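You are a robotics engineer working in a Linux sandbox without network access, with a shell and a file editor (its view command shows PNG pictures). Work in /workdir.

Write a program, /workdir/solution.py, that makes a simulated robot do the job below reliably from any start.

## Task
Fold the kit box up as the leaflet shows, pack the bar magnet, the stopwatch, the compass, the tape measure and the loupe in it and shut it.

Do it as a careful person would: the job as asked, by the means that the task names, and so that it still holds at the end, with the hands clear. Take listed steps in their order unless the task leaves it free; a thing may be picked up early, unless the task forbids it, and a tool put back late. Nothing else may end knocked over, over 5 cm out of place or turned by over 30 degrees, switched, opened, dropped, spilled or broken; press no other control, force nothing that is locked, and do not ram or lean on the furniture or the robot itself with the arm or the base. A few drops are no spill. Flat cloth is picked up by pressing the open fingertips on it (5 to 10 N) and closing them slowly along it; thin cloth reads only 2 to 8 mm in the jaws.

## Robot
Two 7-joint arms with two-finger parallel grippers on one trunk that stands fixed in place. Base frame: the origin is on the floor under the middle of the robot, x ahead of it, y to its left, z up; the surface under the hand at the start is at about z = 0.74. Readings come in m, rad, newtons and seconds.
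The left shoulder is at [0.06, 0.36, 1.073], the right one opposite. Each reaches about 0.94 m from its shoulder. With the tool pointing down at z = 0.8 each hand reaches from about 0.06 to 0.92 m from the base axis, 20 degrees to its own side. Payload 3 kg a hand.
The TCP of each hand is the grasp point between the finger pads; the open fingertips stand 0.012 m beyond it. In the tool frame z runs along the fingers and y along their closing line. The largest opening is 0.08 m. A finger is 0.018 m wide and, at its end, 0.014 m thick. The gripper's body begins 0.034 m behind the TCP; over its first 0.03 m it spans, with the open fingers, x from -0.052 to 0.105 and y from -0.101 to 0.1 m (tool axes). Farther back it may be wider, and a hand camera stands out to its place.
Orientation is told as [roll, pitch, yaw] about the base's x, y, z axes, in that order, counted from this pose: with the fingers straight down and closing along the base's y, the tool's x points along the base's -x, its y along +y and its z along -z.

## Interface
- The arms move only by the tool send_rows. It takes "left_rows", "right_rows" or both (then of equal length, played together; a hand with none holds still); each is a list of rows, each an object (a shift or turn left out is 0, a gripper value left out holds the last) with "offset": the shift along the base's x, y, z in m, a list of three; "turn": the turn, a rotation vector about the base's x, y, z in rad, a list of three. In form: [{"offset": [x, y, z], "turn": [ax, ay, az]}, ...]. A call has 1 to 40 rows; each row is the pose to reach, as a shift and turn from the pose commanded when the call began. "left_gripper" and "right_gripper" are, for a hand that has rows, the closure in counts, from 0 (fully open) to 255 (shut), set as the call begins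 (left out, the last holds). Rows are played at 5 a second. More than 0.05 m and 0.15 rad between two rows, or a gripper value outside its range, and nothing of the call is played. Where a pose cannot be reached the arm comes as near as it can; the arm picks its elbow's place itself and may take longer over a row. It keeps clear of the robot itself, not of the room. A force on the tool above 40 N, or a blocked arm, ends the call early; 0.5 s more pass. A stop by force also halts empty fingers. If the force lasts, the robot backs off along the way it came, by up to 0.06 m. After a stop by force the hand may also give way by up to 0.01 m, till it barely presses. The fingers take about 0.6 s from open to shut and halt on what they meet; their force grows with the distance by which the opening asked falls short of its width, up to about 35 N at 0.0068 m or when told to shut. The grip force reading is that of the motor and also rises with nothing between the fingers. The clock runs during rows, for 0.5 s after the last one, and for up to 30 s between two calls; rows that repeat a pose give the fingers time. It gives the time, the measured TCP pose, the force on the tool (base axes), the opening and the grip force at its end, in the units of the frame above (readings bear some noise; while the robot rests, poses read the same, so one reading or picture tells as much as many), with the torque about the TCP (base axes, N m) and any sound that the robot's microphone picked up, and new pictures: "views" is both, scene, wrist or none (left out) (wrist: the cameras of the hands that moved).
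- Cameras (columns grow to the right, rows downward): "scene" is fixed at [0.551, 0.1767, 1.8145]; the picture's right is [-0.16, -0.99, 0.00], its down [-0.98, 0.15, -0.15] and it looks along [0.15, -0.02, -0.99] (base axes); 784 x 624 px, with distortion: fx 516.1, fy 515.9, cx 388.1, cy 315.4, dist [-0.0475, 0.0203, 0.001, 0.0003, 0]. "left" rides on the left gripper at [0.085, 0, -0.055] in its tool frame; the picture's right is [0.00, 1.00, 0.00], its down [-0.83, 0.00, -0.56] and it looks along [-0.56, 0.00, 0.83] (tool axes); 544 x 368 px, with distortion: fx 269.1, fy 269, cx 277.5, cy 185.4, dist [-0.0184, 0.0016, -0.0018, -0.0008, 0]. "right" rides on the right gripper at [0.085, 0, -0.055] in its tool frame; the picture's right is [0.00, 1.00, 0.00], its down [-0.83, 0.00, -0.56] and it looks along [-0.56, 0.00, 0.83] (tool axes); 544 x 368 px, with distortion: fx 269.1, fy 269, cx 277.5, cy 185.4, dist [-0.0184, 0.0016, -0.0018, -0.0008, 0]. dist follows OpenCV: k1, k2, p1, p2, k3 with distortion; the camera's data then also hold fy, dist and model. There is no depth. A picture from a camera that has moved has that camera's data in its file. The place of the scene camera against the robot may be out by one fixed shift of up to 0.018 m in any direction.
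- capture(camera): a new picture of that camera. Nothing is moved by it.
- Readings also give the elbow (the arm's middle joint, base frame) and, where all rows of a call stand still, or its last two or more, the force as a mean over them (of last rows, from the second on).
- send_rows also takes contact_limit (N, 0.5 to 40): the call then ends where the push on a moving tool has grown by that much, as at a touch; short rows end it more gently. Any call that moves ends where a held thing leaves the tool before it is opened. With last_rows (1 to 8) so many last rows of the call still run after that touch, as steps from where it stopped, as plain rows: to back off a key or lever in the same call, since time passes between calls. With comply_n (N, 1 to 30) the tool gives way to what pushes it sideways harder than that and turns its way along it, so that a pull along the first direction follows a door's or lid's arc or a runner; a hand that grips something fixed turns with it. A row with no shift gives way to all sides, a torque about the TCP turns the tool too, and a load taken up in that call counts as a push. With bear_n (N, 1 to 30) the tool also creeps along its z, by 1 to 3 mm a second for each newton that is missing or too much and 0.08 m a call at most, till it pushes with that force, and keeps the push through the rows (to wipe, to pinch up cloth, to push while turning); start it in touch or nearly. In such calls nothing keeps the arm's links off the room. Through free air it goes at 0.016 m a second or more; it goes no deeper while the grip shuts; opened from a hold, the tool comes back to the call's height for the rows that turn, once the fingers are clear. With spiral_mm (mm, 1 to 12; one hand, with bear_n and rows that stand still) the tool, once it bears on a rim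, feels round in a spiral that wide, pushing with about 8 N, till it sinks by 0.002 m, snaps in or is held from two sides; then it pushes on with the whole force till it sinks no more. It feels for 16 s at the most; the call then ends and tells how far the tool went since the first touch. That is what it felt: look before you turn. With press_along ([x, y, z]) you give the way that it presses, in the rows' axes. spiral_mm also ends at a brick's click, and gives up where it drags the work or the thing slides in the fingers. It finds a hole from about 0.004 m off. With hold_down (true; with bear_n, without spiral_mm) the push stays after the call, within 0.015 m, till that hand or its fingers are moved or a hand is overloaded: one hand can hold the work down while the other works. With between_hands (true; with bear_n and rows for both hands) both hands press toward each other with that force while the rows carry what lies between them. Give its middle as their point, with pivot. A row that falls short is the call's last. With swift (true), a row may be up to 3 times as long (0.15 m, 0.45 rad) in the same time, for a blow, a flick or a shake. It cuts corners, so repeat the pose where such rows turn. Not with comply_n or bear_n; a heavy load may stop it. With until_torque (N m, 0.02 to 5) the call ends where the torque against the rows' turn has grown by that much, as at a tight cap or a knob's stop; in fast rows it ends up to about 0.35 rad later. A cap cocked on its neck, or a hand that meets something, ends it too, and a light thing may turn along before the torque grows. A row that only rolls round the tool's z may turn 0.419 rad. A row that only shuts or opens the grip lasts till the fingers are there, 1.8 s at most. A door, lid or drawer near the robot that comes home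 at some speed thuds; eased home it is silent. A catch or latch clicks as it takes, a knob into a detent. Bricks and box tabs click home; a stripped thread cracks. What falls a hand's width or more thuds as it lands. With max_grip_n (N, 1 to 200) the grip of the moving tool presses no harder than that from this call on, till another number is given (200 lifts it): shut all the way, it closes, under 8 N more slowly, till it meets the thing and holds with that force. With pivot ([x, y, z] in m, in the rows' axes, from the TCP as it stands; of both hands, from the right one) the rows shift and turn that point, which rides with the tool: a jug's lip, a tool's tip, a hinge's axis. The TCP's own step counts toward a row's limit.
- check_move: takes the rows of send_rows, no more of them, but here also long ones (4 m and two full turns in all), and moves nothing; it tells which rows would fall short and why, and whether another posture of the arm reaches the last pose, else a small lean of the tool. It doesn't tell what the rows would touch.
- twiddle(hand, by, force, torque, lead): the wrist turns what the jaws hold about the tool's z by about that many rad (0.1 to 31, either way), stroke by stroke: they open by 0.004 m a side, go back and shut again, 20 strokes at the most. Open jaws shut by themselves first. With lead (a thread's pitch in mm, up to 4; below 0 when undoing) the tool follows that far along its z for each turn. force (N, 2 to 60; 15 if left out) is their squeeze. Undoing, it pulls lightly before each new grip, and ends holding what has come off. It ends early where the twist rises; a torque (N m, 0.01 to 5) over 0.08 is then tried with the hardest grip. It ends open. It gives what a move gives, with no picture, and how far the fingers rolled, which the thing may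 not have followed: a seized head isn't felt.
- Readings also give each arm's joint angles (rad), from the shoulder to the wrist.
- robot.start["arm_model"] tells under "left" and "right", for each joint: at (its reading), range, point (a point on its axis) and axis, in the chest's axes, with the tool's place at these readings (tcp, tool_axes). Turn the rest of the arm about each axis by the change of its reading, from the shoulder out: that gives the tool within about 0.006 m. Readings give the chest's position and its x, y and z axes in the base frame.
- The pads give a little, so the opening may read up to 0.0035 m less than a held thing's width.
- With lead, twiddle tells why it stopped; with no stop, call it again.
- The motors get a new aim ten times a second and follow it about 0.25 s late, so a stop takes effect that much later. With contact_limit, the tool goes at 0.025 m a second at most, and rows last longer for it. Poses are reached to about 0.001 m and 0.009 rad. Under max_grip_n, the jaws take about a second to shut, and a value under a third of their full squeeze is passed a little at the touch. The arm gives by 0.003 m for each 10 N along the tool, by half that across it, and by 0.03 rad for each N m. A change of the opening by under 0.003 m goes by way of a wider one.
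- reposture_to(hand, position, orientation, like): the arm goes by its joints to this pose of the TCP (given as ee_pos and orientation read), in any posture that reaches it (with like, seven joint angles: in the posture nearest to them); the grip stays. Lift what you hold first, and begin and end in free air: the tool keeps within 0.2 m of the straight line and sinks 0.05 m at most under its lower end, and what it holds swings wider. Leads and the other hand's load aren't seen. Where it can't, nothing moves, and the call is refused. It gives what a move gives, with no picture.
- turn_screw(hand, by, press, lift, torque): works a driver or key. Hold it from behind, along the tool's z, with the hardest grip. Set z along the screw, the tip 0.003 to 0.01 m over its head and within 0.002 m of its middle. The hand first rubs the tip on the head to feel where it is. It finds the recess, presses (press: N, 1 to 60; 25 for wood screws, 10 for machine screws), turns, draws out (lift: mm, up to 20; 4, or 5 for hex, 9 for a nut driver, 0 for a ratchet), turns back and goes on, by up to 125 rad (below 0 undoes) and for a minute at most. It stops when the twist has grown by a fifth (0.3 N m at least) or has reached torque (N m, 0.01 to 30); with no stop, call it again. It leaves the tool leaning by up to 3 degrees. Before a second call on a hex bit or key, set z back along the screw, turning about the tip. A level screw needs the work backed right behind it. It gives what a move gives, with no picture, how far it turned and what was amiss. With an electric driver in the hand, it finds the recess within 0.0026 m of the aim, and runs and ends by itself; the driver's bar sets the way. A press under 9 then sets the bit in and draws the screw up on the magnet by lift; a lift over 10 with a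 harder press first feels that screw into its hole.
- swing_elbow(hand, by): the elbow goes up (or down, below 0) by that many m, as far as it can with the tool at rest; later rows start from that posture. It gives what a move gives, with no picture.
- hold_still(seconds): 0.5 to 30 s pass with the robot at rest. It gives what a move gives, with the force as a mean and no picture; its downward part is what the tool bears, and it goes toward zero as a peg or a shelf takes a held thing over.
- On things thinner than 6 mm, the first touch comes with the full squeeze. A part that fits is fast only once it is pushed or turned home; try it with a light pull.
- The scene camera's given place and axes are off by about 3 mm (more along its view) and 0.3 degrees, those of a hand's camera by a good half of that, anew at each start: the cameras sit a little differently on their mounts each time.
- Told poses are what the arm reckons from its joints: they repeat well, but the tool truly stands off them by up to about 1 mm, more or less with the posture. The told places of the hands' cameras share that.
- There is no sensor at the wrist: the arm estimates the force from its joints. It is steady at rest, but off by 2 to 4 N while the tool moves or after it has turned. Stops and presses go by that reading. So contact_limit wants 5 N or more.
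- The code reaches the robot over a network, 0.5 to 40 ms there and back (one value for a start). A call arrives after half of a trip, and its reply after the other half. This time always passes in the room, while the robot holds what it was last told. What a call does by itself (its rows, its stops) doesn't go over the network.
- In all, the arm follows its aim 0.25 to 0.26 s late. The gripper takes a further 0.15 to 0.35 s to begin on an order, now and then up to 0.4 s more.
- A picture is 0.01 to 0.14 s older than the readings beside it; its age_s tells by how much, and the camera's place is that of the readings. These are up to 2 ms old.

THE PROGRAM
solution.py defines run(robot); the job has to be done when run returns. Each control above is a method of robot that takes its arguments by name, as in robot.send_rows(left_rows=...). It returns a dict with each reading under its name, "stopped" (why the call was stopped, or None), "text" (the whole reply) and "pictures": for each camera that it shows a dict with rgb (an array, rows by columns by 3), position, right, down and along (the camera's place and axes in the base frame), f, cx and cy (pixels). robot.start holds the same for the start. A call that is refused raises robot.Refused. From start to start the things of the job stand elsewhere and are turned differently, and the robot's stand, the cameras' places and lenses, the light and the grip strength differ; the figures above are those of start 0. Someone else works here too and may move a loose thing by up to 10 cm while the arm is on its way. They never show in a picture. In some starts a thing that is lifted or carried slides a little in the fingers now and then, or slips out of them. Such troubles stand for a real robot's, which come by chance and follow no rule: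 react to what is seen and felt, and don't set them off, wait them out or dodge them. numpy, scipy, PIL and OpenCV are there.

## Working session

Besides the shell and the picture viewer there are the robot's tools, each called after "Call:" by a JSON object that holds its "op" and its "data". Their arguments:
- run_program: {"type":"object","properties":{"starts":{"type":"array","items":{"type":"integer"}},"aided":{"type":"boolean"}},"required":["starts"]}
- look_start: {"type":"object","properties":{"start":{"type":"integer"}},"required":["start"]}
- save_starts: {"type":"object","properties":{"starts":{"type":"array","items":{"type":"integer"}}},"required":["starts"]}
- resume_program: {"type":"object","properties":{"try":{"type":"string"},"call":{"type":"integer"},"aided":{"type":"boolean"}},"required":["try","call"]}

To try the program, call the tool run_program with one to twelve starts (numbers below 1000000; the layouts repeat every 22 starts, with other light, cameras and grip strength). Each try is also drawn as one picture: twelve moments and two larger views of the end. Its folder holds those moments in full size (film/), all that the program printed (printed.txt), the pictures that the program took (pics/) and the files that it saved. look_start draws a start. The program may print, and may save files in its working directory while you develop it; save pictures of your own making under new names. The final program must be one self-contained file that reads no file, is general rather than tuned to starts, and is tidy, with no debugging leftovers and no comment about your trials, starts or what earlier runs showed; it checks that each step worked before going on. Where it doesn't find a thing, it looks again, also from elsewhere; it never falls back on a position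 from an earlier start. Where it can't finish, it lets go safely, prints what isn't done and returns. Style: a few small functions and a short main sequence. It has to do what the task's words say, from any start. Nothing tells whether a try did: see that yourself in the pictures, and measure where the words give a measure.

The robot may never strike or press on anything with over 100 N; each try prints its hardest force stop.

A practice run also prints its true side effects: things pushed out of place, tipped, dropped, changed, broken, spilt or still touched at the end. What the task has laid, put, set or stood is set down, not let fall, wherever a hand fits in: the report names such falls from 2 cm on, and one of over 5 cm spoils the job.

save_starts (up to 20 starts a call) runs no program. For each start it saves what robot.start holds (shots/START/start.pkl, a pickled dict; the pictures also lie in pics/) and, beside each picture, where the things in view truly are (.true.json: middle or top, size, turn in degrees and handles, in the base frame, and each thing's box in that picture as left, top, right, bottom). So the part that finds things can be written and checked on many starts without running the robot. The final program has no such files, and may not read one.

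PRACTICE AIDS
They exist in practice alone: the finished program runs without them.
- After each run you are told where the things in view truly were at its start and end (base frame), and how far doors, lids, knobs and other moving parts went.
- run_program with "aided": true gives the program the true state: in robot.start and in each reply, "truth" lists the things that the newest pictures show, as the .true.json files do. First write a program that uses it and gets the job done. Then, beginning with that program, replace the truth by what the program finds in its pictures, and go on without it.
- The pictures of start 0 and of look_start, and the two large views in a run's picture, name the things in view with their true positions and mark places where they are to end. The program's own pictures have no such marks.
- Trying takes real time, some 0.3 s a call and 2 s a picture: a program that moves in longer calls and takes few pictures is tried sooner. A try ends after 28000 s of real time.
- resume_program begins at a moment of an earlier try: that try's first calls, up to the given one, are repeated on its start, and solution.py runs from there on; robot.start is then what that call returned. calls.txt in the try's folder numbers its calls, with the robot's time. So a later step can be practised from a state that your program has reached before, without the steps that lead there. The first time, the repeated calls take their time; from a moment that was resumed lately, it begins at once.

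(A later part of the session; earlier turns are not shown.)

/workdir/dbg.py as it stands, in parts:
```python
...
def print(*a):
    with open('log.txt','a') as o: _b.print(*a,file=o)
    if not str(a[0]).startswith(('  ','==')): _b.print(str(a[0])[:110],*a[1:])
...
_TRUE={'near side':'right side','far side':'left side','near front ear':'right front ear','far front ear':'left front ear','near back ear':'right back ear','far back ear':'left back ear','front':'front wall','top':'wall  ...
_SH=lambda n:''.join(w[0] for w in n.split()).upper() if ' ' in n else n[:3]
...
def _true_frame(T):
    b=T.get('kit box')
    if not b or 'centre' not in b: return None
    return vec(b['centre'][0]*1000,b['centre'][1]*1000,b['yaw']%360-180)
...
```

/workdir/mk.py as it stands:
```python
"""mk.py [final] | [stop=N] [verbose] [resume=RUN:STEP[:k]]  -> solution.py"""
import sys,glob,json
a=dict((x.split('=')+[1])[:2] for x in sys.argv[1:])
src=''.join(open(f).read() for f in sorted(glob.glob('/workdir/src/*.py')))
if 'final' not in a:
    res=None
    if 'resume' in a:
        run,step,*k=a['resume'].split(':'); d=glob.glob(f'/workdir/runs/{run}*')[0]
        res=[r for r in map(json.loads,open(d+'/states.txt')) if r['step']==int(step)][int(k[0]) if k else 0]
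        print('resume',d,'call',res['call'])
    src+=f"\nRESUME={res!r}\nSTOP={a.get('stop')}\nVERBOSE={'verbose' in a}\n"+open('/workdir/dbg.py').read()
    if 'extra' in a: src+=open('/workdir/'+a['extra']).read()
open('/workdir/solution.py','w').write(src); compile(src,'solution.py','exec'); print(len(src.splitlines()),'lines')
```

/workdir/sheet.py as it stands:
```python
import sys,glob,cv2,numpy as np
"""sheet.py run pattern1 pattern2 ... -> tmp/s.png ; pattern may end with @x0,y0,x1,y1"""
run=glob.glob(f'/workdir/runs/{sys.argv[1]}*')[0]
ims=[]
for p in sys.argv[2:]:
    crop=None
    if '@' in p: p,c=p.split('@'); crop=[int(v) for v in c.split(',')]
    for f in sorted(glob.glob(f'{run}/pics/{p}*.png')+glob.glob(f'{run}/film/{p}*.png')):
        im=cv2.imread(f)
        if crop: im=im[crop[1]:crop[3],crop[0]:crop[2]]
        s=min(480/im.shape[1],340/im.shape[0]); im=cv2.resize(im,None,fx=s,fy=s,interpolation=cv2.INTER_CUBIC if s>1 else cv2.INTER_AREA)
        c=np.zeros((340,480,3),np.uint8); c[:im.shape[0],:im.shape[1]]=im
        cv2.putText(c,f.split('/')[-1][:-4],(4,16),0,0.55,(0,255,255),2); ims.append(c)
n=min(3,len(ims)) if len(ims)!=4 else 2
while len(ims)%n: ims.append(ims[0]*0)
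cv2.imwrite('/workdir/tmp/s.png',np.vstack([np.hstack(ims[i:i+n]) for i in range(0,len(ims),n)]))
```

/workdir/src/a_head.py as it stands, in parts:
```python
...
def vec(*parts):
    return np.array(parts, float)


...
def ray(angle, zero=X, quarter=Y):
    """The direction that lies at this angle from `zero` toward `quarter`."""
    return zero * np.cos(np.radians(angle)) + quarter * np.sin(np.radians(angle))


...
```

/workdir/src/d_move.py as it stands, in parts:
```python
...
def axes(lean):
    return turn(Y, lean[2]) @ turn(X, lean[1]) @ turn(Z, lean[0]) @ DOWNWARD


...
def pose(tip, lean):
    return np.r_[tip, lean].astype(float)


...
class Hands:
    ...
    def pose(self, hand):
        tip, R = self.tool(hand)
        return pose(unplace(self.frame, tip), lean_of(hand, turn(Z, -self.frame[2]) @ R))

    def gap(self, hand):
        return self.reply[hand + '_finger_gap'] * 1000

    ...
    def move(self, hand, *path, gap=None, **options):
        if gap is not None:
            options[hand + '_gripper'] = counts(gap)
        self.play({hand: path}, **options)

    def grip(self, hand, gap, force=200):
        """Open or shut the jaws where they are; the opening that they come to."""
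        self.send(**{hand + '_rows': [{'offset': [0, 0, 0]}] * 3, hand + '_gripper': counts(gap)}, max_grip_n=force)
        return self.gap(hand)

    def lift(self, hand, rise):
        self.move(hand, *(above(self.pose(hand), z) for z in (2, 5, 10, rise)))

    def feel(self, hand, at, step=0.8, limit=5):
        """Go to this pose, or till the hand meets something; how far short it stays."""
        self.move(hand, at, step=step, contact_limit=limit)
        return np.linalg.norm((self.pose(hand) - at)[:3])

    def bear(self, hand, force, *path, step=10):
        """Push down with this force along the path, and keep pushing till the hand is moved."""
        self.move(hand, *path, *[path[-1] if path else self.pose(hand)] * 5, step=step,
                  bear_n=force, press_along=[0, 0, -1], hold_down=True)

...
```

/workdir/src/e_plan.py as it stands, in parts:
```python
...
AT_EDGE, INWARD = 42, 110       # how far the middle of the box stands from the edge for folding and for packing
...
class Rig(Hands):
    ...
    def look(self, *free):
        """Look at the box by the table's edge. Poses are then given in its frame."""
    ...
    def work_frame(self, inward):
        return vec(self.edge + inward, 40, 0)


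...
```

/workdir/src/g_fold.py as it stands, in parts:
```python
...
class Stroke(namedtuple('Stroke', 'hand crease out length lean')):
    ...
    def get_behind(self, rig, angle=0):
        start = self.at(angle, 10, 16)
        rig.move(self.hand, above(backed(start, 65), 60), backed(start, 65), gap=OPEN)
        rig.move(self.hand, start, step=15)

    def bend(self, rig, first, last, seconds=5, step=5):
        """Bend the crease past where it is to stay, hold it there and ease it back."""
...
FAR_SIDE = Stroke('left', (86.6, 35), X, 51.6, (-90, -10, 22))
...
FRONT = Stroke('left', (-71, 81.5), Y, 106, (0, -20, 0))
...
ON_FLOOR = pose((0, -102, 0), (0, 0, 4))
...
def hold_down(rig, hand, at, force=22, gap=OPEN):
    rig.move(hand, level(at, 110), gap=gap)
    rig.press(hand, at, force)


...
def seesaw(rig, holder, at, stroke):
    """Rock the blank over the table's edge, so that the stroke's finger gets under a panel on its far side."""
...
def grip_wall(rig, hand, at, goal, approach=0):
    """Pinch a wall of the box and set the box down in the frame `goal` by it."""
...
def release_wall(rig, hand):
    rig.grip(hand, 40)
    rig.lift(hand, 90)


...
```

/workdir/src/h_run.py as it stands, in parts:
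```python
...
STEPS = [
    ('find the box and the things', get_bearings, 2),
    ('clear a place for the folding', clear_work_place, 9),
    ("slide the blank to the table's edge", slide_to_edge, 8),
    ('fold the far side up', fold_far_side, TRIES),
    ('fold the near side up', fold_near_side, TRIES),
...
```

```bash
cd /workdir && python3 sheet.py 041 206 208 210 214
```

```text
(no output)
```

View /workdir/runs/041_start110/pics/214_right.png

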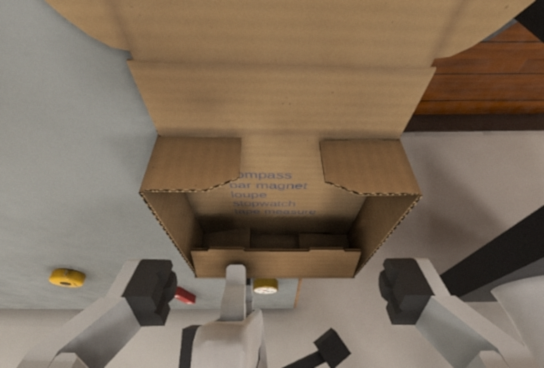

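```bash
cd /workdir && grep -h -E "[nf]S=(12[5-9]|1[3-7][0-9])" runs/01[5-9]*/printed.txt runs/02[0-3]*/printed.txt | cut -c1-150 | head -20; grep -l -E "[nf]S=(1[4-7][0-9])" runs/*/printed.txt; sed -n '/== 3/,/== 5/p' runs/040_start110/log.txt | cut -c1-120
```

```text
   T  box [0.613, 0.037, 0.741] yaw -5.6 tilt 0 nS=138 nFE=-6 nBE=-6 fBE=1
   T  box [0.614, 0.036, 0.741] yaw -6.0 tilt 0 nS=151 nFE=-43 nBE=-43 fBE=1
   T  box [0.614, 0.036, 0.741] yaw -6.0 tilt 0 nS=155 nFE=-53 nBE=-52 fBE=1
   T  box [0.576, 0.043, 0.741] yaw 0.4 tilt 0 fS=134 fBE=-1
   T  box [0.58, 0.043, 0.741] yaw -0.4 tilt 0 nS=130 fS=77 fBE=-1
runs/017_start0/printed.txt
== 3 fold the far side up (call 57, t=76)
     58 l [673.9  74.7 128.3] F[-0.5 -0.3 -1.2] g80.1
     59 r [543.7 -16.2 121.1] F[1.2 1.4 0.9] g80.1
     60 r [543.3 -17.2  22.4] F[1.7 3.7 0. ] g80.1
     61 r [544.2 -17.   17.4] F[-0.9 -2.9  1.2] g80.1
     62 r [544.4 -17.   17.1] F[-1.9 -0.9 11.7] g80.1
     63 r [541.1 -16.9  20.4] F[-2.  -3.5 12.2] g80.1
     64 l [679.   76.3  66.1] F[-1.3  0.2  0.7] g80.1
     65 l [660.2  77.7  32.7] F[1.6 0.3 3.2] g80.1
     66 r [545.  -16.7  18.1] F[-6.  -4.3 21.5] g79.9
     67 l [626.2  78.1  66. ] F[ 4.4 -0.4 -3. ] g80.1
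     69 l [673.3  79.3  68.3] F[-1.2 -1.1 -0.7] g80.1
     70 l [673.1  79.4 128.2] F[-0.1 -0.3  0.3] g80.1
     71 r [543.7 -17.2  75.8] F[-1.7 -2.2 -0.5] g80.1
     72 r [564.5 -61.3 122.9] F[-1.  -3.1 -1.6] g80.1
     73 r [564.5 -60.8  21. ] F[-0.6 -5.1 -0.5] g80.1
     74 r [564.5 -60.8  15.6] F[-0.3 -0.4  0.7] g80.1
     75 r [565.7 -60.2  15.2] F[-7.4 -5.1 22. ] g80.1
     76 l [690.9  86.   96.1] F[-1.4 -1.1 -0.2] g80.1
     77 l [665.7  73.4  36.1] F[ 0.1 -1.3  0.8] g80.1
     78 l [592.4  78.1  61.3] F[ 3.4 -1.5 -0.8] g80.1
     80 l [656.   80.2  82.9] F[-1.9 -0.6 -0.1] g80.1
     81 l [656.1  79.9 143. ] F[-0.9 -0.7 -1.6] g80.1
     82 l [599.1 195.1 253.7] F[ 0.9 -0.6 -0.4] g80.1 | r [ 597.  -196.6  243.2] F[-0.3 -0.4  0.8] g80.1
  see 85 fit 0.99 box [565.8  43.3   0. ] err [-0.2  1.3  0. ] tilt 0 FS=77 | true 
== 4 fold the near side up (call 85, t=142)
     86 r [567.5 -59.4 122.4] F[-0.3  2.4 -0.8] g80.1
     87 r [566.1 -58.3  20.4] F[-1.   0.3 -0.5] g80.1
     88 r [566.7 -58.   15.8] F[ 0.4 -1.  -0.3] g80.1
     89 r [567.6 -57.6  15.2] F[-8.  -5.7 22.7] g80.1
     90 l [435.4  89.1  67.2] F[-0.7 -0.7  0.8] g80.1
     91 l [457.3  77.    7.8] F[ 0.7 -0.3 -1.3] g80.1
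     92 l [543.2  79.9  56.4] F[-2.1 -0.6  4.3] g80.1
     94 l [477.4  83.9  83.5] F[-0.2  0.4 -0.7] g80.1
     95 l [476.9  83.9 142.6] F[-0.7 -0.5 -0.5] g80.1
     96 l [600.  194.9 253.7] F[ 0.5 -1.4  1.1] g80.1 | r [ 595.3 -197.1  242.8] F[ 1.1 -0.8  0.2] g80.1
  see 99 fit 0.99 box [570.5  44.   -0.5] err [-0.5 -0.   0.5] tilt 0 NS=76 | true 
== 5 fold the front ears in (call 99, t=180)
```

```bash
cd /workdir
cat > tmp/x2.py <<'E'

def T(rig,cam='right',tag=''):
    o=rig.robot.capture(camera=cam); T=rig.robot.T
    tr={n:T['kit box '+m]['now'] for n,m in _TRUE.items() if 'kit box '+m in T and 'now' in T['kit box '+m]}
    tf=_true_frame(T)
    print('  T',tag,rig.robot.n,'box',tf,T.get('kit box',{}).get('tilt'),' '.join(f"{_SH(n)}={a:.1f}" for n,a in tr.items() if abs(a)>1),'F',np.array(rig.reply['left_wrist_force']),f"gap {rig.gap('left'):.1f}",rig.pose('left')[:3])
def which(rig):
    x=rig.spots['stopwatch'][0]
    return min(((815,144),(887,149),(804,154),(900,159)),key=lambda p:abs(p[0]-x))[1]
def fold_far_side(rig):
    if rig.folds.get('far side', 0) < 25:
        seesaw(rig, 'right', pose((0, -55, 0), (90, 16, 0)), FAR_SIDE)
        FAR_SIDE.bend(rig, 20, 80, seconds=0.5)
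        rig.lift('right', 70)
        rig.folds['far side'] = 38
    hold_down(rig, 'right', ON_FLOOR)
    FAR_SIDE.get_behind(rig, rig.folds['far side'] - 5)
    last=which(rig); print('  target',last)
    w=rig.wait
    def wait(s): w(s); rig.wait=w; T(rig,'right','held'); T(rig,'left','held')
    rig.wait=wait
    FAR_SIDE.bend(rig, last-110, last); T(rig,'right','rest');T(rig,'left','rest')
    rig.folds['far side']=85; rig.look('far side'); return True
def fold_front(rig):
    def hook(y, z, roll=20):
        return pose(vec(40, y, z) + 27 * axes((0, -roll, 0))[:, 1], (0, -roll, 0))
    def arc(y, z, radius, angles):
        return [hook(*(vec(y, z, 0) + radius * ray(angle))[:2]) for angle in angles]
    grip_wall(rig, 'right', pose((-86.6, -45, 28), (90, 20, 0)), rig.work_frame(AT_EDGE), vec(-5, 0, 0, 0, 0, 0))
    FRONT.get_behind(rig)
    FRONT.bend(rig, 0, 80, seconds=1, step=10); T(rig)
    rig.move('left', hook(192, 140), hook(192, 52), gap=40)
    rig.move('left', *arc(81.5, 2.5, 92, range(30, 91, 10)), step=10); T(rig)
    rig.move('left', *arc(77, 55, 39, range(100, 171, 10)), step=4); T(rig)
    rig.move('left', hook(37,53), step=4); T(rig)
    release_wall(rig, 'right')
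    rig.move('right',pose((-20,-140,130),(90,20,0)),gap=80)
    rig.move('right',pose((0,-120,110),(90,20,0)))
    T(rig)
    for y,z,r in ((38,48,15),(39,44,13),(39,40,10),(40,33,6),(41,22,0)):
        rig.move('left',*[hook(y,z,r)]*2,step=3); T(rig,tag=z)
    for z in (17, 16, 13):
        rig.move('left', *[pose((40, 70, z), (0, 0, 0))] * 4, gap=26, step=4)
        rig.move('left', *[pose((40, 77, z), (0, 0, 0))] * 8, gap=0, step=4); T(rig,tag='pinch')
        if rig.gap('left') < 11:
            break
    rig.grip('left',12); T(rig,tag='12')
    rig.feel('left',pose((40,77,3),(0,0,0))); T(rig,tag='felt')
    for f in (12,25): rig.bear('left',f); T(rig,tag=f)
    rig.grip('left',30); T(rig,tag='open')
    rig.lift('left',70); T(rig,tag='up')
    return True
STEPS[3]=('x',fold_far_side,1)
STEPS[7]=('x',fold_front,1)
E
python3 mk.py stop=8 verbose extra=tmp/x2.py
```

```text
1266 lines
```

Call:
{"op": "run_program", "data": {"starts": [110,111,112,113], "aided": true}}

```text
start 110: the program ran to its end; ended at 375 s after 203 calls; force stops 0; side effects: kit box front is still touched; kit box inner is still touched; picture: runs/042_start110/film.png
truly, at the start (base frame, m): kit box middle [0.732, 0.029, 0.741], turned 177.0 degrees; bar magnet middle [0.75, 0.37, 0.748], turned -79.0 degrees; kit box inside top [0.732, 0.027, 0.743], turned 177.0 degrees; stopwatch middle [0.815, -0.362, 0.748], turned -69.0 degrees; compass middle [0.585, 0.304, 0.748], turned -109.0 degrees; tape measure middle [0.905, 0.254, 0.749], turned -109.0 degrees; loupe middle [0.684, -0.37, 0.751], turned -77.0 degrees; kit box right lid wing middle [0.62, -0.179, 0.741], turned to 0.0 degrees (shut 90.0, open 0.0); kit box lid middle [0.722, -0.18, 0.741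], turned to 0.0 degrees (shut 90.0, open 0.0); kit box right back ear middle [0.615, -0.073, 0.741], turned to 0.0 degrees (shut 90.0, open 0.0); kit box lid flap middle [0.717, -0.278, 0.741], turned to 0.0 degrees (shut 90.0, open 0.0); kit box back wall middle [0.727, -0.078, 0.741], turned to -0.0 degrees (shut 90.0, open 0.0); kit box right front ear middle [0.625, 0.142, 0.741], turned to -0.0 degrees (shut 90.0, open 0.0); kit box left lid wing middle [0.824, -0.188, 0.741], turned to 0.0 degrees (shut 90.0, open 0.0); kit box inner wall middle [0.74, 0.193, 0.741], turned to -0.0 degrees (shut 90.0, open 0.0); kit box left back ear middle [0.839, -0.083, 0.741], turned to 0.0 degrees (shut 90.0, open 0.0)
truly, at the end (base frame, m): kit box middle [0.567, 0.052, 0.776], turned 179.0 degrees; kit box inside top [0.567, 0.05, 0.777], turned 179.0 degrees; stopwatch middle [0.815, -0.362, 0.748], turned -69.0 degrees; compass middle [0.585, 0.304, 0.748], turned -109.0 degrees; tape measure middle [0.905, 0.254, 0.749], turned -109.0 degrees; loupe middle [0.684, -0.37, 0.751], turned -77.0 degrees; kit box left front ear middle [0.618, 0.125, 0.823], turned to 89.4 degrees (shut 90.0, open 0.0); kit box inner wall middle [0.56, 0.112, 0.816], turned to 93.0 degrees (shut 90.0, open 0.0); kit box front wall middle [0.561, 0.13, 0.811], turned to 88.0 degrees (shut 90.0, open 0.0); kit box wall top middle [0.556, 0.125, 0.837], turned to 58.1 degrees (shut 90.0, open 0.0); kit box left side middle [0.648, 0.047, 0.818], turned to 87.3 degrees (shut 90.0, open 0.0); kit box right front ear middle [0.504, 0.127, 0.8], turned to 89.4 degrees (shut 90.0, open 0.0); kit box left back ear middle [0.62, -0.03, 0.804], turned to 90.4 degrees (shut 90.0, open 0.0); kit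 box back wall middle [0.568, -0.055, 0.764], turned to 1.7 degrees (shut 90.0, open 0.0); kit box right back ear middle [0.504, -0.028, 0.781], turned to 91.0 degrees (shut 90.0, open 0.0); kit box lid middle [0.568, -0.157, 0.757], turned to 2.0 degrees (shut 90.0, open 0.0)
truly, parts that move: kit box right lid wing turns from 90 (shut) to 0 (open) degrees: 0 at the start, 0 to 0.2 on the way, 0.2 at the end; kit box lid turns from 90 (shut) to 0 (open) degrees: 0 at the start, -0.2 to 2 on the way, 2 at the end; kit box right back ear turns from 90 (shut) to 0 (open) degrees: 0 at the start, 0 to 157.4 on the way, 91 at the end; kit box lid flap turns from 90 (shut) to 0 (open) degrees: 0 at the start, 0 to 0 on the way, 0 at the end; kit box back wall turns from 90 (shut) to 0 (open) degrees: -0 at the start, -0.5 to 5.3 on the way, 1.7 at the end; kit box right front ear turns from 90 (shut) to 0 (open) degrees: -0 at the start, -0 to 158 on the way, 89.4 at the end; kit box left lid wing turns from 90 (shut) to 0 (open) degrees: 0 at the start, 0 to 0.4 on the way, 0.4 at the end; kit box inner wall turns from 90 (shut) to 0 (open) degrees: -0 at the start, -0 to 121.8 on the way, 93 at the end
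The box is folded, packed and shut.
END t 375.1

start 111: the program ran to its end; ended at 375 s after 196 calls; force stops 0; side effects: none; picture: runs/042_start111/film.png
truly, at the start (base frame, m): kit box middle [0.699, 0.036, 0.741], turned -170.0 degrees; bar magnet middle [0.72, 0.322, 0.748], turned -92.0 degrees; kit box inside top [0.699, 0.034, 0.743], turned -170.0 degrees; stopwatch middle [0.887, -0.325, 0.748], turned -69.0 degrees; compass middle [0.622, 0.347, 0.748], turned -53.0 degrees; tape measure middle [0.923, 0.312, 0.749], turned -56.0 degrees; loupe middle [0.814, -0.362, 0.751], turned -105.0 degrees; kit box right lid wing middle [0.636, -0.191, 0.741], turned to 0.0 degrees (shut 90.0, open 0.0); kit box right back ear middle [0.607, -0.089, 0.741], turned to 0.0 degrees (shut 90.0, open 0.0); kit box lid middle [0.735, -0.17, 0.741], turned to 0.0 degrees (shut 90.0, open 0.0); kit box right front ear middle [0.57, 0.122, 0.741], turned to -0.0 degrees (shut 90.0, open 0.0); kit box back wall middle [0.718, -0.07, 0.741], turned to -0.0 degrees (shut 90.0, open 0.0); kit box lid flap middle [0.752, -0.266, 0.741], turned to 0.0 degrees (shut 90.0, open 0.0); kit box inner wall middle [0.67, 0.198, 0.741], turned to -0.0 degrees (shut 90.0, open 0.0); kit box wall top middle [0.675, 0.17, 0.741], turned to -0.0 degrees (shut 90.0, open 0.0); kit box right side middle [0.589, 0.016, 0.741], turned to 0.0 degrees (shut 90.0, open 0.0)
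truly, at the end (base frame, m): kit box middle [0.569, 0.119, 0.741], turned -179.0 degrees; bar magnet middle [0.72, 0.322, 0.748], turned -92.0 degrees; kit box inside top [0.569, 0.117, 0.743], turned -179.0 degrees; stopwatch middle [0.887, -0.325, 0.748], turned -69.0 degrees; compass middle [0.622, 0.347, 0.748], turned -53.0 degrees; tape measure middle [0.923, 0.312, 0.749], turned -56.0 degrees; loupe middle [0.814, -0.362, 0.751], turned -105.0 degrees; kit box inner wall middle [0.567, 0.215, 0.806], turned to 52.9 degrees (shut 90.0, open 0.0); kit box wall top middle [0.567, 0.233, 0.785], turned to 31.0 degrees (shut 90.0, open 0.0); kit box left front ear middle [0.628, 0.199, 0.771], turned to 88.5 degrees (shut 90.0, open 0.0); kit box front wall middle [0.567, 0.217, 0.762], turned to 51.5 degrees (shut 90.0, open 0.0); kit box right front ear middle [0.505, 0.196, 0.772], turned to 88.4 degrees (shut 90.0, open 0.0); kit box lid flap middle [0.577, -0.188, 0.742], turned to 0.6 degrees (shut 90.0, open 0.0); kit box left side middle [0.659, 0.121, 0.767], turned to 82.2 degrees (shut 90.0, open 0.0); kit box right side middle [0.478, 0.117, 0.767], turned to 78.6 degrees (shut 90.0, open 0.0); kit box lid middle [0.575, -0.09, 0.742], turned to -0.1 degrees (shut 90.0, open 0.0)
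truly, parts that move: kit box right lid wing turns from 90 (shut) to 0 (open) degrees: 0 at the start, 0 to 0.3 on the way, 0.2 at the end; kit box right back ear turns from 90 (shut) to 0 (open) degrees: 0 at the start, -1.2 to 157.4 on the way, 91.2 at the end; kit box lid turns from 90 (shut) to 0 (open) degrees: 0 at the start, -0.2 to 2.2 on the way, -0.1 at the end; kit box right front ear turns from 90 (shut) to 0 (open) degrees: -0 at the start, -1.2 to 155.9 on the way, 88.4 at the end; kit box back wall turns from 90 (shut) to 0 (open) degrees: -0 at the start, -0.3 to 2.2 on the way, 2.2 at the end; kit box lid flap turns from 90 (shut) to 0 (open) degrees: 0 at the start, 0 to 0.6 on the way, 0.6 at the end; kit box inner wall turns from 90 (shut) to 0 (open) degrees: -0 at the start, -0 to 101.8 on the way, 52.9 at the end; kit box wall top turns from 90 (shut) to 0 (open) degrees: -0 at the start, -0.4 to 57.8 on the way, 31 at the end
stopped in row 5 (left hand): the held thing left the tool; the commanded pose is now the measured one
Could not x: it did not work in 1 tries.
Not done: x
END t 375.1

start 112: the program ran to its end; ended at 411 s after 226 calls; force stops 0; side effects: none; picture: runs/042_start112/film.png
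truly, at the start (base frame, m): kit box middle [0.683, 0.041, 0.741], turned -173.0 degrees; bar magnet middle [0.732, 0.306, 0.748], turned -75.0 degrees; kit box inside top [0.683, 0.04, 0.743], turned -173.0 degrees; stopwatch middle [0.804, -0.338, 0.748], turned -79.0 degrees; compass middle [0.624, 0.341, 0.748], turned -118.0 degrees; tape measure middle [0.839, 0.218, 0.749], turned -108.0 degrees; loupe middle [0.574, -0.287, 0.751], turned -33.0 degrees; kit box right front ear middle [0.559, 0.135, 0.741], turned to -0.0 degrees (shut 90.0, open 0.0); kit box inner wall middle [0.664, 0.205, 0.741], turned to -0.0 degrees (shut 90.0, open 0.0); kit box wall top middle [0.667, 0.177, 0.741], turned to -0.0 degrees (shut 90.0, open 0.0); kit box front wall middle [0.67, 0.148, 0.741], turned to -0.0 degrees (shut 90.0, open 0.0); kit box right lid wing middle [0.606, -0.182, 0.741], turned to 0.0 degrees (shut 90.0, open 0.0); kit box right side middle [0.571, 0.028, 0.741], turned to 0.0 degrees (shut 90.0, open 0.0); kit box right back ear middle [0.584, -0.078, 0.741], turned to 0.0 degrees (shut 90.0, open 0.0); kit box lid middle [0.707, -0.167, 0.741], turned to 0.0 degrees (shut 90.0, open 0.0); kit box left front ear middle [0.781, 0.161, 0.741], turned to -0.0 degrees (shut 90.0, open 0.0)
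truly, at the end (base frame, m): kit box middle [0.564, 0.038, 0.742], turned -180.0 degrees; bar magnet middle [0.732, 0.306, 0.748], turned -75.0 degrees; kit box inside top [0.564, 0.037, 0.743], turned -180.0 degrees; stopwatch middle [0.804, -0.338, 0.748], turned -79.0 degrees; compass middle [0.624, 0.341, 0.748], turned -118.0 degrees; tape measure middle [0.839, 0.218, 0.749], turned -108.0 degrees; loupe middle [0.587, -0.343, 0.751], turned -34.0 degrees; kit box wall top middle [0.564, 0.117, 0.793], turned to 88.6 degrees (shut 90.0, open 0.0); kit box left front ear middle [0.621, 0.117, 0.767], turned to 89.6 degrees (shut 90.0, open 0.0); kit box inner wall middle [0.564, 0.113, 0.768], turned to 90.6 degrees (shut 90.0, open 0.0); kit box front wall middle [0.564, 0.12, 0.767], turned to 89.4 degrees (shut 90.0, open 0.0); kit box left side middle [0.651, 0.039, 0.767], turned to 89.2 degrees (shut 90.0, open 0.0); kit box right front ear middle [0.506, 0.116, 0.767], turned to 89.6 degrees (shut 90.0, open 0.0); kit box right back ear middle [0.507, -0.04, 0.768], turned to 90.7 degrees (shut 90.0, open 0.0); kit box back wall middle [0.565, -0.069, 0.742], turned to -0.2 degrees (shut 90.0, open 0.0); kit box left back ear middle [0.623, -0.04, 0.768], turned to 90.0 degrees (shut 90.0, open 0.0)
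truly, parts that move: kit box right front ear turns from 90 (shut) to 0 (open) degrees: -0 at the start, -0 to 158.8 on the way, 89.6 at the end; kit box inner wall turns from 90 (shut) to 0 (open) degrees: -0 at the start, -0 to 109.2 on the way, 90.6 at the end; kit box wall top turns from 90 (shut) to 0 (open) degrees: -0 at the start, -0.3 to 92.6 on the way, 88.6 at the end; kit box front wall turns from 90 (shut) to 0 (open) degrees: -0 at the start, -0 to 91.3 on the way, 89.4 at the end; kit box right lid wing turns from 90 (shut) to 0 (open) degrees: 0 at the start, 0 to 0.2 on the way, 0.2 at the end; kit box right side turns from 90 (shut) to 0 (open) degrees: 0 at the start, 0 to 134 on the way, 87.8 at the end; kit box right back ear turns from 90 (shut) to 0 (open) degrees: 0 at the start, 0 to 157 on the way, 90.7 at the end; kit box lid turns from 90 (shut) to 0 (open) degrees: 0 at the start, -0.2 to 0.1 on the way, -0 at the end
The box is folded, packed and shut.
END t 410.9

start 113: the program ran to its end; ended at 126 s after 80 calls; force stops 1, the hardest at 40 N; side effects: none; picture: runs/042_start113/film.png
truly, at the start (base frame, m): kit box middle [0.707, 0.058, 0.741], turned 180.0 degrees; bar magnet middle [0.751, 0.314, 0.748], turned -99.0 degrees; kit box inside top [0.707, 0.056, 0.743], turned 180.0 degrees; stopwatch middle [0.9, -0.26, 0.748], turned -95.0 degrees; compass middle [0.571, 0.253, 0.748], turned -77.0 degrees; tape measure middle [0.854, 0.247, 0.749], turned -108.0 degrees; loupe middle [0.601, -0.345, 0.751], turned -84.0 degrees; kit box right lid wing middle [0.604, -0.154, 0.741], turned to 0.0 degrees (shut 90.0, open 0.0); kit box lid middle [0.705, -0.152, 0.741], turned to 0.0 degrees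 (shut 90.0, open 0.0); kit box right back ear middle [0.594, -0.048, 0.741], turned to 0.0 degrees (shut 90.0, open 0.0); kit box lid flap middle [0.705, -0.249, 0.741], turned to 0.0 degrees (shut 90.0, open 0.0); kit box back wall middle [0.706, -0.05, 0.741], turned to -0.0 degrees (shut 90.0, open 0.0); kit box left lid wing middle [0.807, -0.156, 0.741], turned to 0.0 degrees (shut 90.0, open 0.0); kit box right side middle [0.594, 0.058, 0.741], turned to 0.0 degrees (shut 90.0, open 0.0); kit box right front ear middle [0.595, 0.166, 0.741], turned to -0.0 degrees (shut 90.0, open 0.0); kit box inner wall middle [0.708, 0.222, 0.741], turned to -0.0 degrees (shut 90.0, open 0.0)
truly, at the end (base frame, m): kit box middle [0.556, 0.038, 0.742], turned -174.0 degrees; bar magnet middle [0.751, 0.314, 0.748], turned -99.0 degrees; kit box inside top [0.556, 0.037, 0.743], turned -174.0 degrees; stopwatch middle [0.9, -0.26, 0.748], turned -95.0 degrees; compass middle [0.589, 0.28, 0.748], turned -77.0 degrees; tape measure middle [0.854, 0.247, 0.749], turned -108.0 degrees; loupe middle [0.601, -0.345, 0.751], turned -84.0 degrees; kit box left front ear middle [0.65, 0.156, 0.758], turned to -0.0 degrees (shut 90.0, open 0.0); kit box lid flap middle [0.586, -0.267, 0.742], turned to 0.0 degrees (shut 90.0, open 0.0); kit box inner wall middle [0.539, 0.202, 0.742], turned to -0.0 degrees (shut 90.0, open 0.0); kit box lid middle [0.577, -0.17, 0.741], turned to 0.0 degrees (shut 90.0, open 0.0); kit box wall top middle [0.542, 0.174, 0.742], turned to -0.0 degrees (shut 90.0, open 0.0); kit box front wall middle [0.545, 0.145, 0.742], turned to 0.1 degrees (shut 90.0, open 0.0); kit box left lid wing middle [0.678, -0.163, 0.742], turned to 0.2 degrees (shut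 90.0, open 0.0); kit box right lid wing middle [0.476, -0.183, 0.742], turned to 0.2 degrees (shut 90.0, open 0.0); kit box left back ear middle [0.671, -0.057, 0.758], turned to -0.5 degrees (shut 90.0, open 0.0)
truly, parts that move: kit box right lid wing turns from 90 (shut) to 0 (open) degrees: 0 at the start, 0 to 0.2 on the way, 0.2 at the end; kit box lid turns from 90 (shut) to 0 (open) degrees: 0 at the start, -0.2 to 0 on the way, 0 at the end; kit box right back ear turns from 90 (shut) to 0 (open) degrees: 0 at the start, 0 to 0.1 on the way, 0.1 at the end; kit box lid flap turns from 90 (shut) to 0 (open) degrees: 0 at the start, 0 to 0 on the way, 0 at the end; kit box back wall turns from 90 (shut) to 0 (open) degrees: -0 at the start, -0 to 4.1 on the way, -0 at the end; kit box left lid wing turns from 90 (shut) to 0 (open) degrees: 0 at the start, 0 to 0.2 on the way, 0.2 at the end; kit box right side turns from 90 (shut) to 0 (open) degrees: 0 at the start, 0 to 0.2 on the way, 0.2 at the end; kit box right front ear turns from 90 (shut) to 0 (open) degrees: -0 at the start, -0 to -0 on the way, -0 at the end
stopped in row 2 (right hand): the force on the tool passed its limit at 40 N (the readings are from after the
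Could not x: it did not work in 1 tries.
Not done: x; fold the near side up; fold the front ears in; fold the back ears in; x
END t 126.3
```

```bash
cd /workdir && for s in 110 111 112 113; do echo "# $s"; sed -n '/== 3/,$p' runs/042_start$s/log.txt | grep -E "^  T|target|  see|!" | sed 's/NBE=[0-9.]* //; s/\[ */[/g' | cut -c1-175; done
```

```text
# 110
  target 144
  T held 80 box [563.  41.   1.] 0 FS=138.3 FFE=-7.7 FBE=-7.7 F [3.7 1.1 4.5] gap 80.1 [19.7 35.8 46.1]
  T held 81 box [563.  41.   1.] 0 FS=138.3 FFE=-7.7 FBE=-7.7 F [3.7 1.1 4.5] gap 80.1 [19.7 35.8 46.1]
  T rest 84 box [563.  41.   1.] 0 FS=80.4 F [-0.4 -0.5  1.3] gap 80.1 [80.8  37.2 131. ]
  T rest 85 box [563.  41.   1.] 0 FS=80.4 F [-0.4 -0.5  1.3] gap 80.1 [80.8  37.2 131. ]
  see 89 fit 0.99 box [563.8  41.5   0.9] err [0.8  0.5 -0.1] tilt 0 FS=82 | true 
  see 103 fit 0.99 box [567.8  43.7   0.2] err [0.8 0.7 0.2] tilt 0 NS=76 | true 
  see 129 fit 0.99 box [569.8  44.4   0.1] err [0.8 1.4 0.1] tilt 0 NFE=90 FFE=90 | true NFE=92 FFE=92
  see 155 fit 0.98 box [569.8  45.    0.1] err [0.8 1.  0.1] tilt 0 FBE=100 | true FS=78 NFE=92 FFE=92 FBE=91
  T  166 box [561.  38.   0.] 1 NS=91.3 FS=77.9 NFE=92.1 FBE=91.1 fro=36.7 top=1.4 inn=1.4 F [0.3 -0.6 -0.8] gap 79.7 [-71.3 143.9 147.1]
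  T  169 box [562.  37.  -1.] 1 NS=91.1 FS=77.9 NFE=92.1 FFE=91.4 FBE=91.1 fro=89.8 top=4.0 inn=3.4 F [1.2  1.2 -1.9] gap 39.6 [39.5 107.   84.2]
  T  171 box [563.  32.  -3.] 0 NS=90.8 FS=79.3 NFE=116.9 FFE=97.6 FBE=91.1 fro=91.5 top=35.6 inn=37.1 F [4.1 4.7 6.9] gap 39.4 [43.1 65.7 57.8]
  T  173 box [563.  32.  -3.] 0 NS=90.4 FS=81.7 NFE=113.6 FFE=96.7 FBE=91.1 fro=91.3 top=35.6 inn=64.7 F [4.9  6.7 15.5] gap 39.8 [41.6 62.4 47.7]
  T  178 box [560.  31.  -3.] 0 FS=82.7 NFE=96.9 FFE=94.1 FBE=91.1 fro=90.8 top=37.3 inn=73.7 F [1.  -0.4  3.9] gap 40.1 [37.1 58.5 41.7]
  T 48 180 box [562.  33.  -3.] 0 FS=82.9 NFE=90.7 FFE=89.3 FBE=91.1 fro=87.7 top=36.5 inn=83.1 F [0.7 -1.1  2.9] gap 40.1 [39.7 64.9 41. ]
  T 44 182 box [562.  33.  -3.] 0 FS=83.3 NFE=90.4 FFE=90.4 FBE=91.1 fro=88.8 top=35.4 inn=88.6 F [0.7 -1.1  5.1] gap 40.1 [40.5 64.7 38.7]
  T 40 184 box [562.  38.  -2.] 0 FS=83.5 NFE=89.5 FFE=89.5 FBE=91.0 fro=88.3 top=34.3 inn=92.8 F [1.7 -1.4  4.7] gap 39.9 [40.1 65.5 35.1]
  T 33 186 box [562.  43.  -2.] 0 FS=83.8 NFE=89.4 FFE=89.4 FBE=90.9 fro=88.4 top=33.2 inn=98.0 F [2.2 -1.5  2.9] gap 39.9 [40.3 67.  29.5]
  T 22 188 box [562.  45.  -2.] 0 FS=84.4 NFE=91.2 FFE=91.2 FBE=90.8 fro=90.1 top=33.4 inn=103.4 F [3.8 0.4 6.4] gap 40.1 [40.2 68.  23.3]
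  T pinch 191 box [564.  37.   0.] 0 FS=87.6 NFE=90.0 FFE=90.0 FBE=90.6 fro=90.6 top=57.7 inn=121.6 F [2.4 0.9 2.6] gap 8.7 [39.9 76.5 14.7]
  T 12 193 box [564.  39.   0.] 0 FS=87.5 NFE=89.9 FFE=89.9 FBE=90.5 fro=90.5 top=51.1 inn=121.8 F [1.9 -0.1  0.1] gap 13.3 [39.9 76.2 14.7]
  T felt 195 box [564.  39.   0.] 0 FS=87.6 NFE=89.9 FFE=89.9 FBE=90.5 fro=90.4 top=52.8 inn=120.9 F [0.1  1.4 -0.8] gap 12.8 [39.5 76.6 14.2]
  T 12 197 box [564.  40.   0.] 0 FS=87.7 NFE=89.9 FFE=89.9 FBE=90.5 fro=90.4 top=53.8 inn=120.2 F [-3.4  2.7 11.3] gap 12.9 [39.6 77.3 11.2]
  T 25 199 box [564.  40.   0.] 0 FS=87.9 NFE=89.9 FFE=89.9 FBE=90.5 fro=90.3 top=57.7 inn=116.3 F [-8.1  5.7 24.3] gap 13.4 [40.  77.  10.8]
  T open 201 box [564.  40.   0.] 0 FS=88.8 NFE=90.0 FFE=90.0 FBE=90.4 fro=90.5 top=80.1 inn=82.6 F [-5.2 -0.1 20.3] gap 30.4 [40.2 75.2  8.7]
  T up 203 box [567.  52.  -1.] 13 FS=87.3 NFE=89.4 FFE=89.4 FBE=90.4 fro=88.0 top=58.1 inn=93.0 bac=1.7 F [-0.3 -0.2 -1.2] gap 30.3 [38.7 77.6 68.5]
# 111
  target 149
  T held 81 box [562.  40.   1.] 0 FS=140.6 FFE=-12.4 FBE=-12.4 F [4.2 0.9 9.7] gap 80.0 [17.7 34.9 44.3]
  T held 82 box [562.  40.   1.] 0 FS=140.6 FFE=-12.4 FBE=-12.4 F [4.2 0.9 9.7] gap 80.0 [17.7 34.9 44.3]
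  T rest 85 box [562.  41.   1.] 0 FS=81.7 F [1.1  0.5 -0.6] gap 80.0 [78.8  34.7 132.4]
  T rest 86 box [562.  41.   1.] 0 FS=81.7 F [1.1  0.5 -0.6] gap 80.0 [78.8  34.7 132.4]
  see 90 fit 0.99 box [562.2  41.    1.3] err [1.2 1.  0.3] tilt 0 FS=80 | true 
  see 104 fit 0.99 box [567.6  43.1   0.4] err [1.6  2.1 -0.6] tilt 0 NS=100 | true NFE=-1
  see 130 fit 0.99 box [569.3  43.6   0.3] err [2.3 1.6 0.3] tilt 0 NFE=94 FFE=90 | true NFE=91 FFE=91
  see 156 fit 0.99 box [569.9  44.8   0.6] err [1.9  1.8 -0.4] tilt 0 FBE=87 | true FS=79 NFE=91 FFE=91
  T  167 box [561.  38.   0.] 0 NS=90.5 NFE=90.8 FBE=91.4 fro=36.7 top=1.4 inn=1.4 F [0.3  0.1 -0.9] gap 79.8 [-71.6 143.7 147. ]
  T  170 box [561.  37.   0.] 1 NS=90.7 FS=79.1 NFE=90.8 FFE=91.0 fro=89.8 top=4.2 inn=3.3 F [-0.6  1.1 -1.7] gap 39.6 [39.9 107.1  84.3]
  T  172 box [562.  32.  -2.] 0 NS=90.7 FS=81.5 NFE=113.4 FFE=98.7 fro=91.4 top=49.0 inn=25.1 F [2.7 3.5 5.7] gap 39.5 [42.7 64.7 56.6]
  T  174 box [562.  33.  -2.] 0 NS=90.5 FS=83.4 NFE=108.9 FFE=97.6 fro=91.2 top=49.7 inn=49.8 F [2.7  3.3 12.9] gap 39.9 [41.5 62.9 47. ]
  T  179 box [561.  33.  -2.] 0 FS=84.5 NFE=97.2 FFE=95.4 FBE=91.4 fro=90.8 top=54.2 inn=53.6 F [0.9 0.5 5. ] gap 40.0 [38.8 60.6 42.8]
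  T 48 181 box [562.  34.  -2.] 0 FS=85.0 NFE=93.4 FFE=93.4 FBE=91.4 fro=89.7 top=56.5 inn=58.6 F [-0.5 -0.2  3.7] gap 40.0 [39.9 63.2 41.2]
  T 44 183 box [562.  34.  -2.] 0 FS=85.3 NFE=93.0 FFE=93.1 FBE=91.4 fro=89.8 top=56.4 inn=66.6 F [0.  -1.5  6.2] gap 40.2 [40.  64.8 38.5]
  T 40 185 box [562.  39.  -2.] 0 FS=85.5 NFE=89.4 FFE=89.4 FBE=91.3 fro=87.1 top=57.8 inn=69.7 F [-0.3 -2.2  3.4] gap 40.0 [39.5 66.5 33.8]
  T 33 187 box [562.  40.  -2.] 0 FS=85.6 NFE=89.4 FFE=89.4 FBE=91.3 fro=87.3 top=57.5 inn=74.7 F [-0.3 -1.1  3.5] gap 40.0 [40.2 66.6 30.4]
  T 22 189 box [562.  45.  -1.] 0 FS=86.0 NFE=89.9 FFE=89.9 FBE=91.1 fro=88.2 top=56.3 inn=83.5 F [0.2 0.7 2.2] gap 40.4 [39.5 68.8 21.3]
   ! 190 send_rows ['stopped in row 5 (left hand): the held thing left the tool; the commanded pose is now the measured one']
# 112
  target 154
  T held 97 box [564.  40.   1.] 0 FS=146.1 FFE=-27.4 FBE=-27.4 F [5.8  0.8 13.4] gap 80.1 [16.4 35.5 41.7]
  T held 98 box [564.  40.   1.] 0 FS=146.1 FFE=-27.4 FBE=-27.4 F [5.8  0.8 13.4] gap 80.1 [16.4 35.5 41.7]
  T rest 101 box [564.  40.   1.] 0 FS=85.0 FFE=-11.7 FBE=-11.7 F [1.1 0.1 6.3] gap 80.1 [75.1  34.6 132.7]
  T rest 102 box [564.  40.   1.] 0 FS=85.0 FFE=-11.7 FBE=-11.7 F [1.1 0.1 6.3] gap 80.1 [75.1  34.6 132.7]
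  see 106 fit 0.97 box [564.4  42.    0.8] err [0.4  2.  -0.2] tilt 0 FS=86 | true FFE=-12 FBE=-12
  see 120 fit 0.98 box [568.3  43.1   0.1] err [1.3 2.1 0.1] tilt 0 NS=76 | true FFE=-12 FBE=-12
  see 146 fit 0.98 box [569.9  43.4  -0. ] err [0.9  1.4 -0. ] tilt 0 NFE=90 FFE=90 | true NFE=91 FFE=91 FBE=-12
  see 172 fit 0.98 box [568.   43.8  -0.5] err [1.   1.8 -0.5] tilt 0 FBE=93 | true FS=82 NFE=91 FFE=91
  T  183 box [561.  38.   0.] 0 NS=90.0 NFE=90.9 FBE=90.9 fro=36.0 top=1.4 inn=1.4 F [0.6 -1.3  0.3] gap 80.1 [-70.8 144.1 146.6]
  T  186 box [562.  36.  -1.] 1 NS=90.8 FS=81.5 NFE=90.9 FFE=91.0 fro=89.5 top=4.0 inn=3.1 F [0.1  3.8 -2. ] gap 39.5 [39.8 107.1  85. ]
  T  188 box [562.  33.  -3.] 0 NS=90.9 FS=83.0 NFE=111.6 FFE=99.2 fro=91.3 top=58.8 inn=12.6 F [3.  2.7 4.7] gap 39.5 [41.5 64.4 56.5]
  T  190 box [562.  33.  -3.] 0 NS=90.6 FS=83.8 NFE=109.1 FFE=97.9 fro=91.2 top=54.1 inn=42.9 F [1.3  7.7 13.1] gap 39.8 [41.5 63.4 47.5]
  T  195 box [560.  31.  -3.] 0 FS=85.4 NFE=97.6 FFE=95.9 FBE=90.9 fro=90.8 top=61.9 inn=42.4 F [-3.2  2.1  6.9] gap 40.3 [39.  60.7 43.5]
  T 48 197 box [560.  31.  -3.] 0 FS=86.7 NFE=93.5 FFE=93.5 FBE=90.9 fro=89.7 top=69.4 inn=46.2 F [-1.  -1.1  5. ] gap 40.6 [39.5 63.4 40.7]
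  T 44 199 box [561.  32.  -3.] 0 FS=87.9 NFE=92.9 FFE=92.9 FBE=90.9 fro=89.8 top=77.3 inn=45.8 F [-0.9 -0.5  3.6] gap 40.3 [40.5 64.8 37.7]
  T 40 201 box [561.  34.  -3.] 0 FS=88.4 NFE=89.4 FFE=89.4 FBE=90.8 fro=87.1 top=83.9 inn=43.3 F [0.3 -1.3  3.8] gap 40.3 [39.4 66.4 35.1]
  T 33 203 box [561.  42.  -2.] 0 FS=88.7 NFE=89.4 FFE=89.4 FBE=90.7 fro=87.4 top=87.1 inn=43.2 F [0.6 -0.6  0.9] gap 40.3 [40.1 67.3 29.3]
  T 22 205 box [562.  44.  -2.] 0 FS=89.1 NFE=89.5 FFE=89.5 FBE=90.6 fro=87.8 top=89.8 inn=48.6 F [0.8  1.1 -0.7] gap 40.0 [39.9 68.5 21.2]
  T pinch 208 box [564.  42.   0.] 0 FS=88.6 NFE=90.3 FFE=89.9 FBE=90.4 fro=89.4 top=80.2 inn=86.3 F [0.3 -1.9 -0.3] gap 17.6 [40.3 76.8 18.1]
  T pinch 211 box [564.  39.   0.] 0 FS=88.3 NFE=90.2 FFE=90.0 FBE=90.2 fro=89.8 top=70.5 inn=103.5 F [0.5  0.1 -0.8] gap 12.9 [40.7 76.3 16.2]
  T pinch 214 box [564.  37.   0.] 0 FS=88.4 NFE=89.6 FFE=89.6 FBE=90.0 fro=89.9 top=70.9 inn=109.2 F [-1.3  0.6 -3.3] gap 9.0 [39.8 76.8 12.6]
  T 12 216 box [564.  38.   0.] 0 FS=88.4 NFE=89.6 FFE=89.6 FBE=90.0 fro=89.8 top=71.9 inn=106.9 F [-0.1  0.4 -3.6] gap 12.0 [39.8 76.8 12.6]
  T felt 218 box [564.  38.   0.] 0 FS=88.5 NFE=89.6 FFE=89.6 FBE=90.0 fro=89.7 top=72.6 inn=106.2 F [0.4 -1.1  3.7] gap 12.0 [39.9 76.6  9.5]
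   ! 219 send_rows ['heard: click, click']
  T 12 220 box [564.  38.   0.] 0 FS=88.8 NFE=90.0 FFE=90.0 FBE=90.0 fro=89.9 top=80.9 inn=98.2 F [-2.8  0.6 13.4] gap 12.3 [40.7 75.9  8.3]
  T 25 222 box [565.  38.   0.] 0 FS=89.1 NFE=89.8 FFE=89.8 FBE=90.0 fro=90.0 top=88.0 inn=91.1 F [-6.8  0.2 23.9] gap 12.6 [41.1 75.5  7.4]
  T open 224 box [565.  38.   0.] 0 FS=89.2 NFE=90.5 FFE=90.5 FBE=90.0 fro=90.5 top=88.6 inn=90.6 F [-4.5  0.3 26. ] gap 29.7 [41.2 75.   7.3]
  T up 226 box [564.  38.   0.] 0 FS=89.2 NFE=89.6 FFE=89.6 FBE=90.0 fro=89.4 top=88.6 inn=90.6 F [-0.5 -1.1  1.2] gap 29.7 [39.7 76.8 66.9]
# 113
   ! 75 send_rows ['stopped in row 2 (right hand): the force on the tool passed its limit at 40 N (the readings are from after the stop); the commanded pose is now the measure
```

```bash
cd /workdir && sed -n '/== 2/,$p' runs/042_start113/log.txt | cut -c1-130 | head -48; sed -n '/== 3/,/== 4/p' runs/040_start113/log.txt | cut -c1-130 | head -12
```

```text
== 2 slide the blank to the table's edge (call 49, t=62)
     50 l [599.6 194.7 254.3] F[ 1.2 -0.7 -2.9] g80.0 | r [ 599.1 -195.1  254.4] F[-0.2  0.8 -0.1] g80.0
  see 53 fit 0.98 box [707.2  59.4  -0.7] err [ 0.2  1.4 -0.7] tilt 0  | true 
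     54 r [703.6 -42.8 122.4] F[0.8 0.7 0.8] g80.0
     55 r [704.9 -42.1  20.1] F[ 1.4  1.  -0.6] g80.0
     56 r [703.8 -42.2  16.5] F[-0.3 -1.5  0. ] g80.0
     57 r [704.5 -42.   16.3] F[-2.1 -2.1 14. ] g79.8
     58 r [564.  -60.7  15.9] F[ 4.8  0.1 15.3] g80.0
     59 r [560.3 -62.3  47. ] F[ 0.  -0.7 -0.7] g80.0
== 2 slide the blank to the table's edge (call 59, t=80)
     60 l [599.5 194.7 253.9] F[-0.7 -0.6 -2.1] g80.0 | r [ 598.2 -195.3  254.2] F[-2.2 -0.1  0.6] g80.0
  see 63 fit 0.99 box [567.2  42.4   0.3] err [-0.8  1.4  0.3] tilt 0  | true 
== 3 x (call 63, t=84)
     64 l [675.7  77.2 128.6] F[ 0.2  0.9 -0.1] g80.0
     65 r [544.7 -15.5 121.7] F[ 1.   0.9 -0.9] g80.0
     66 r [544.5 -16.2  22.9] F[-0.4  1.8 -1.1] g80.0
     67 r [543.7 -16.   17.2] F[ 1.4 -0.3  0.1] g80.0
     68 r [544.  -15.9  17. ] F[-1.8 -2.  11.4] g80.0
     69 r [541.1 -16.   20.5] F[-0.7 -2.7 13. ] g80.0
     70 l [682.   79.6  66.2] F[ 1.6 -2.4 -0.8] g80.0
     71 l [662.1  80.3  33. ] F[ 4.7 -0.6  1.6] g80.0
     72 r [544.9 -15.5  18.2] F[-2.7 -2.7 20.9] g80.0
     73 l [628.2  79.9  66.3] F[ 5.3  1.3 -5. ] g80.0
   ! 75 send_rows ['stopped in row 2 (right hand): the force on the tool passed its limit at 40 N (the readings are from after the
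     75 l [630.5  80.1  66.1] F[ 3.1  1.1 -1.4] g80.0
stopped in row 2 (right hand): the force on the tool passed its limit at 40 N (the readings are from after the stop); the commande
Could not x: it did not work in 1 tries.
Not done: x; fold the near side up; fold the front ears in; fold the back ears in; x
     76 l [657.9 192.4 134.4] F[ 1.5 -0.5 -2. ] g80.0
     77 r [ 545.7 -193.6  136. ] F[0.4 1.1 1.3] g80.0
     78 l [660.2 191.8 140.5] F[ 0.2 -1.3 -0.3] g80.0
     79 r [ 545.7 -193.3  141.8] F[-0.2  0.6  0.5] g80.0
     80 l [590.1 250.1 351.6] F[-0.1 -1.8 -1.1] g80.0 | r [ 590.3 -250.2  352.2] F[-0.8 -2.   1.6] g80.0
END t 126.3
== 3 fold the far side up (call 63, t=88)
     64 l [675.6  78.1 127.9] F[ 0.8 -0.6 -2.1] g80.0
     65 r [543.2 -14.8 121.9] F[ 2.2  0.  -2. ] g80.0
     66 r [544.  -15.1  22.9] F[ 1.9  1.5 -0.5] g80.0
     67 r [544.2 -15.3  17.2] F[-0.4 -0.7 -0.8] g80.0
     68 r [544.5 -15.1  17. ] F[-3.5 -2.4 10.4] g80.0
     69 r [541.7 -14.8  20.5] F[-2.4 -1.5 12. ] g80.0
     70 l [681.6  80.6  65. ] F[ 2.2 -1.1 -1.2] g80.0
     71 l [661.9  81.   32.9] F[ 3.2 -1.7  0.1] g80.0
     72 r [545.6 -14.3  17.5] F[-6.4 -3.2 21.7] g79.8
     73 l [627.7  80.7  66.2] F[ 6.2 -1.3 -6. ] g80.0
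     75 l [675.6  83.3  68. ] F[ 1.3 -1.  -1.1] g80.0
```

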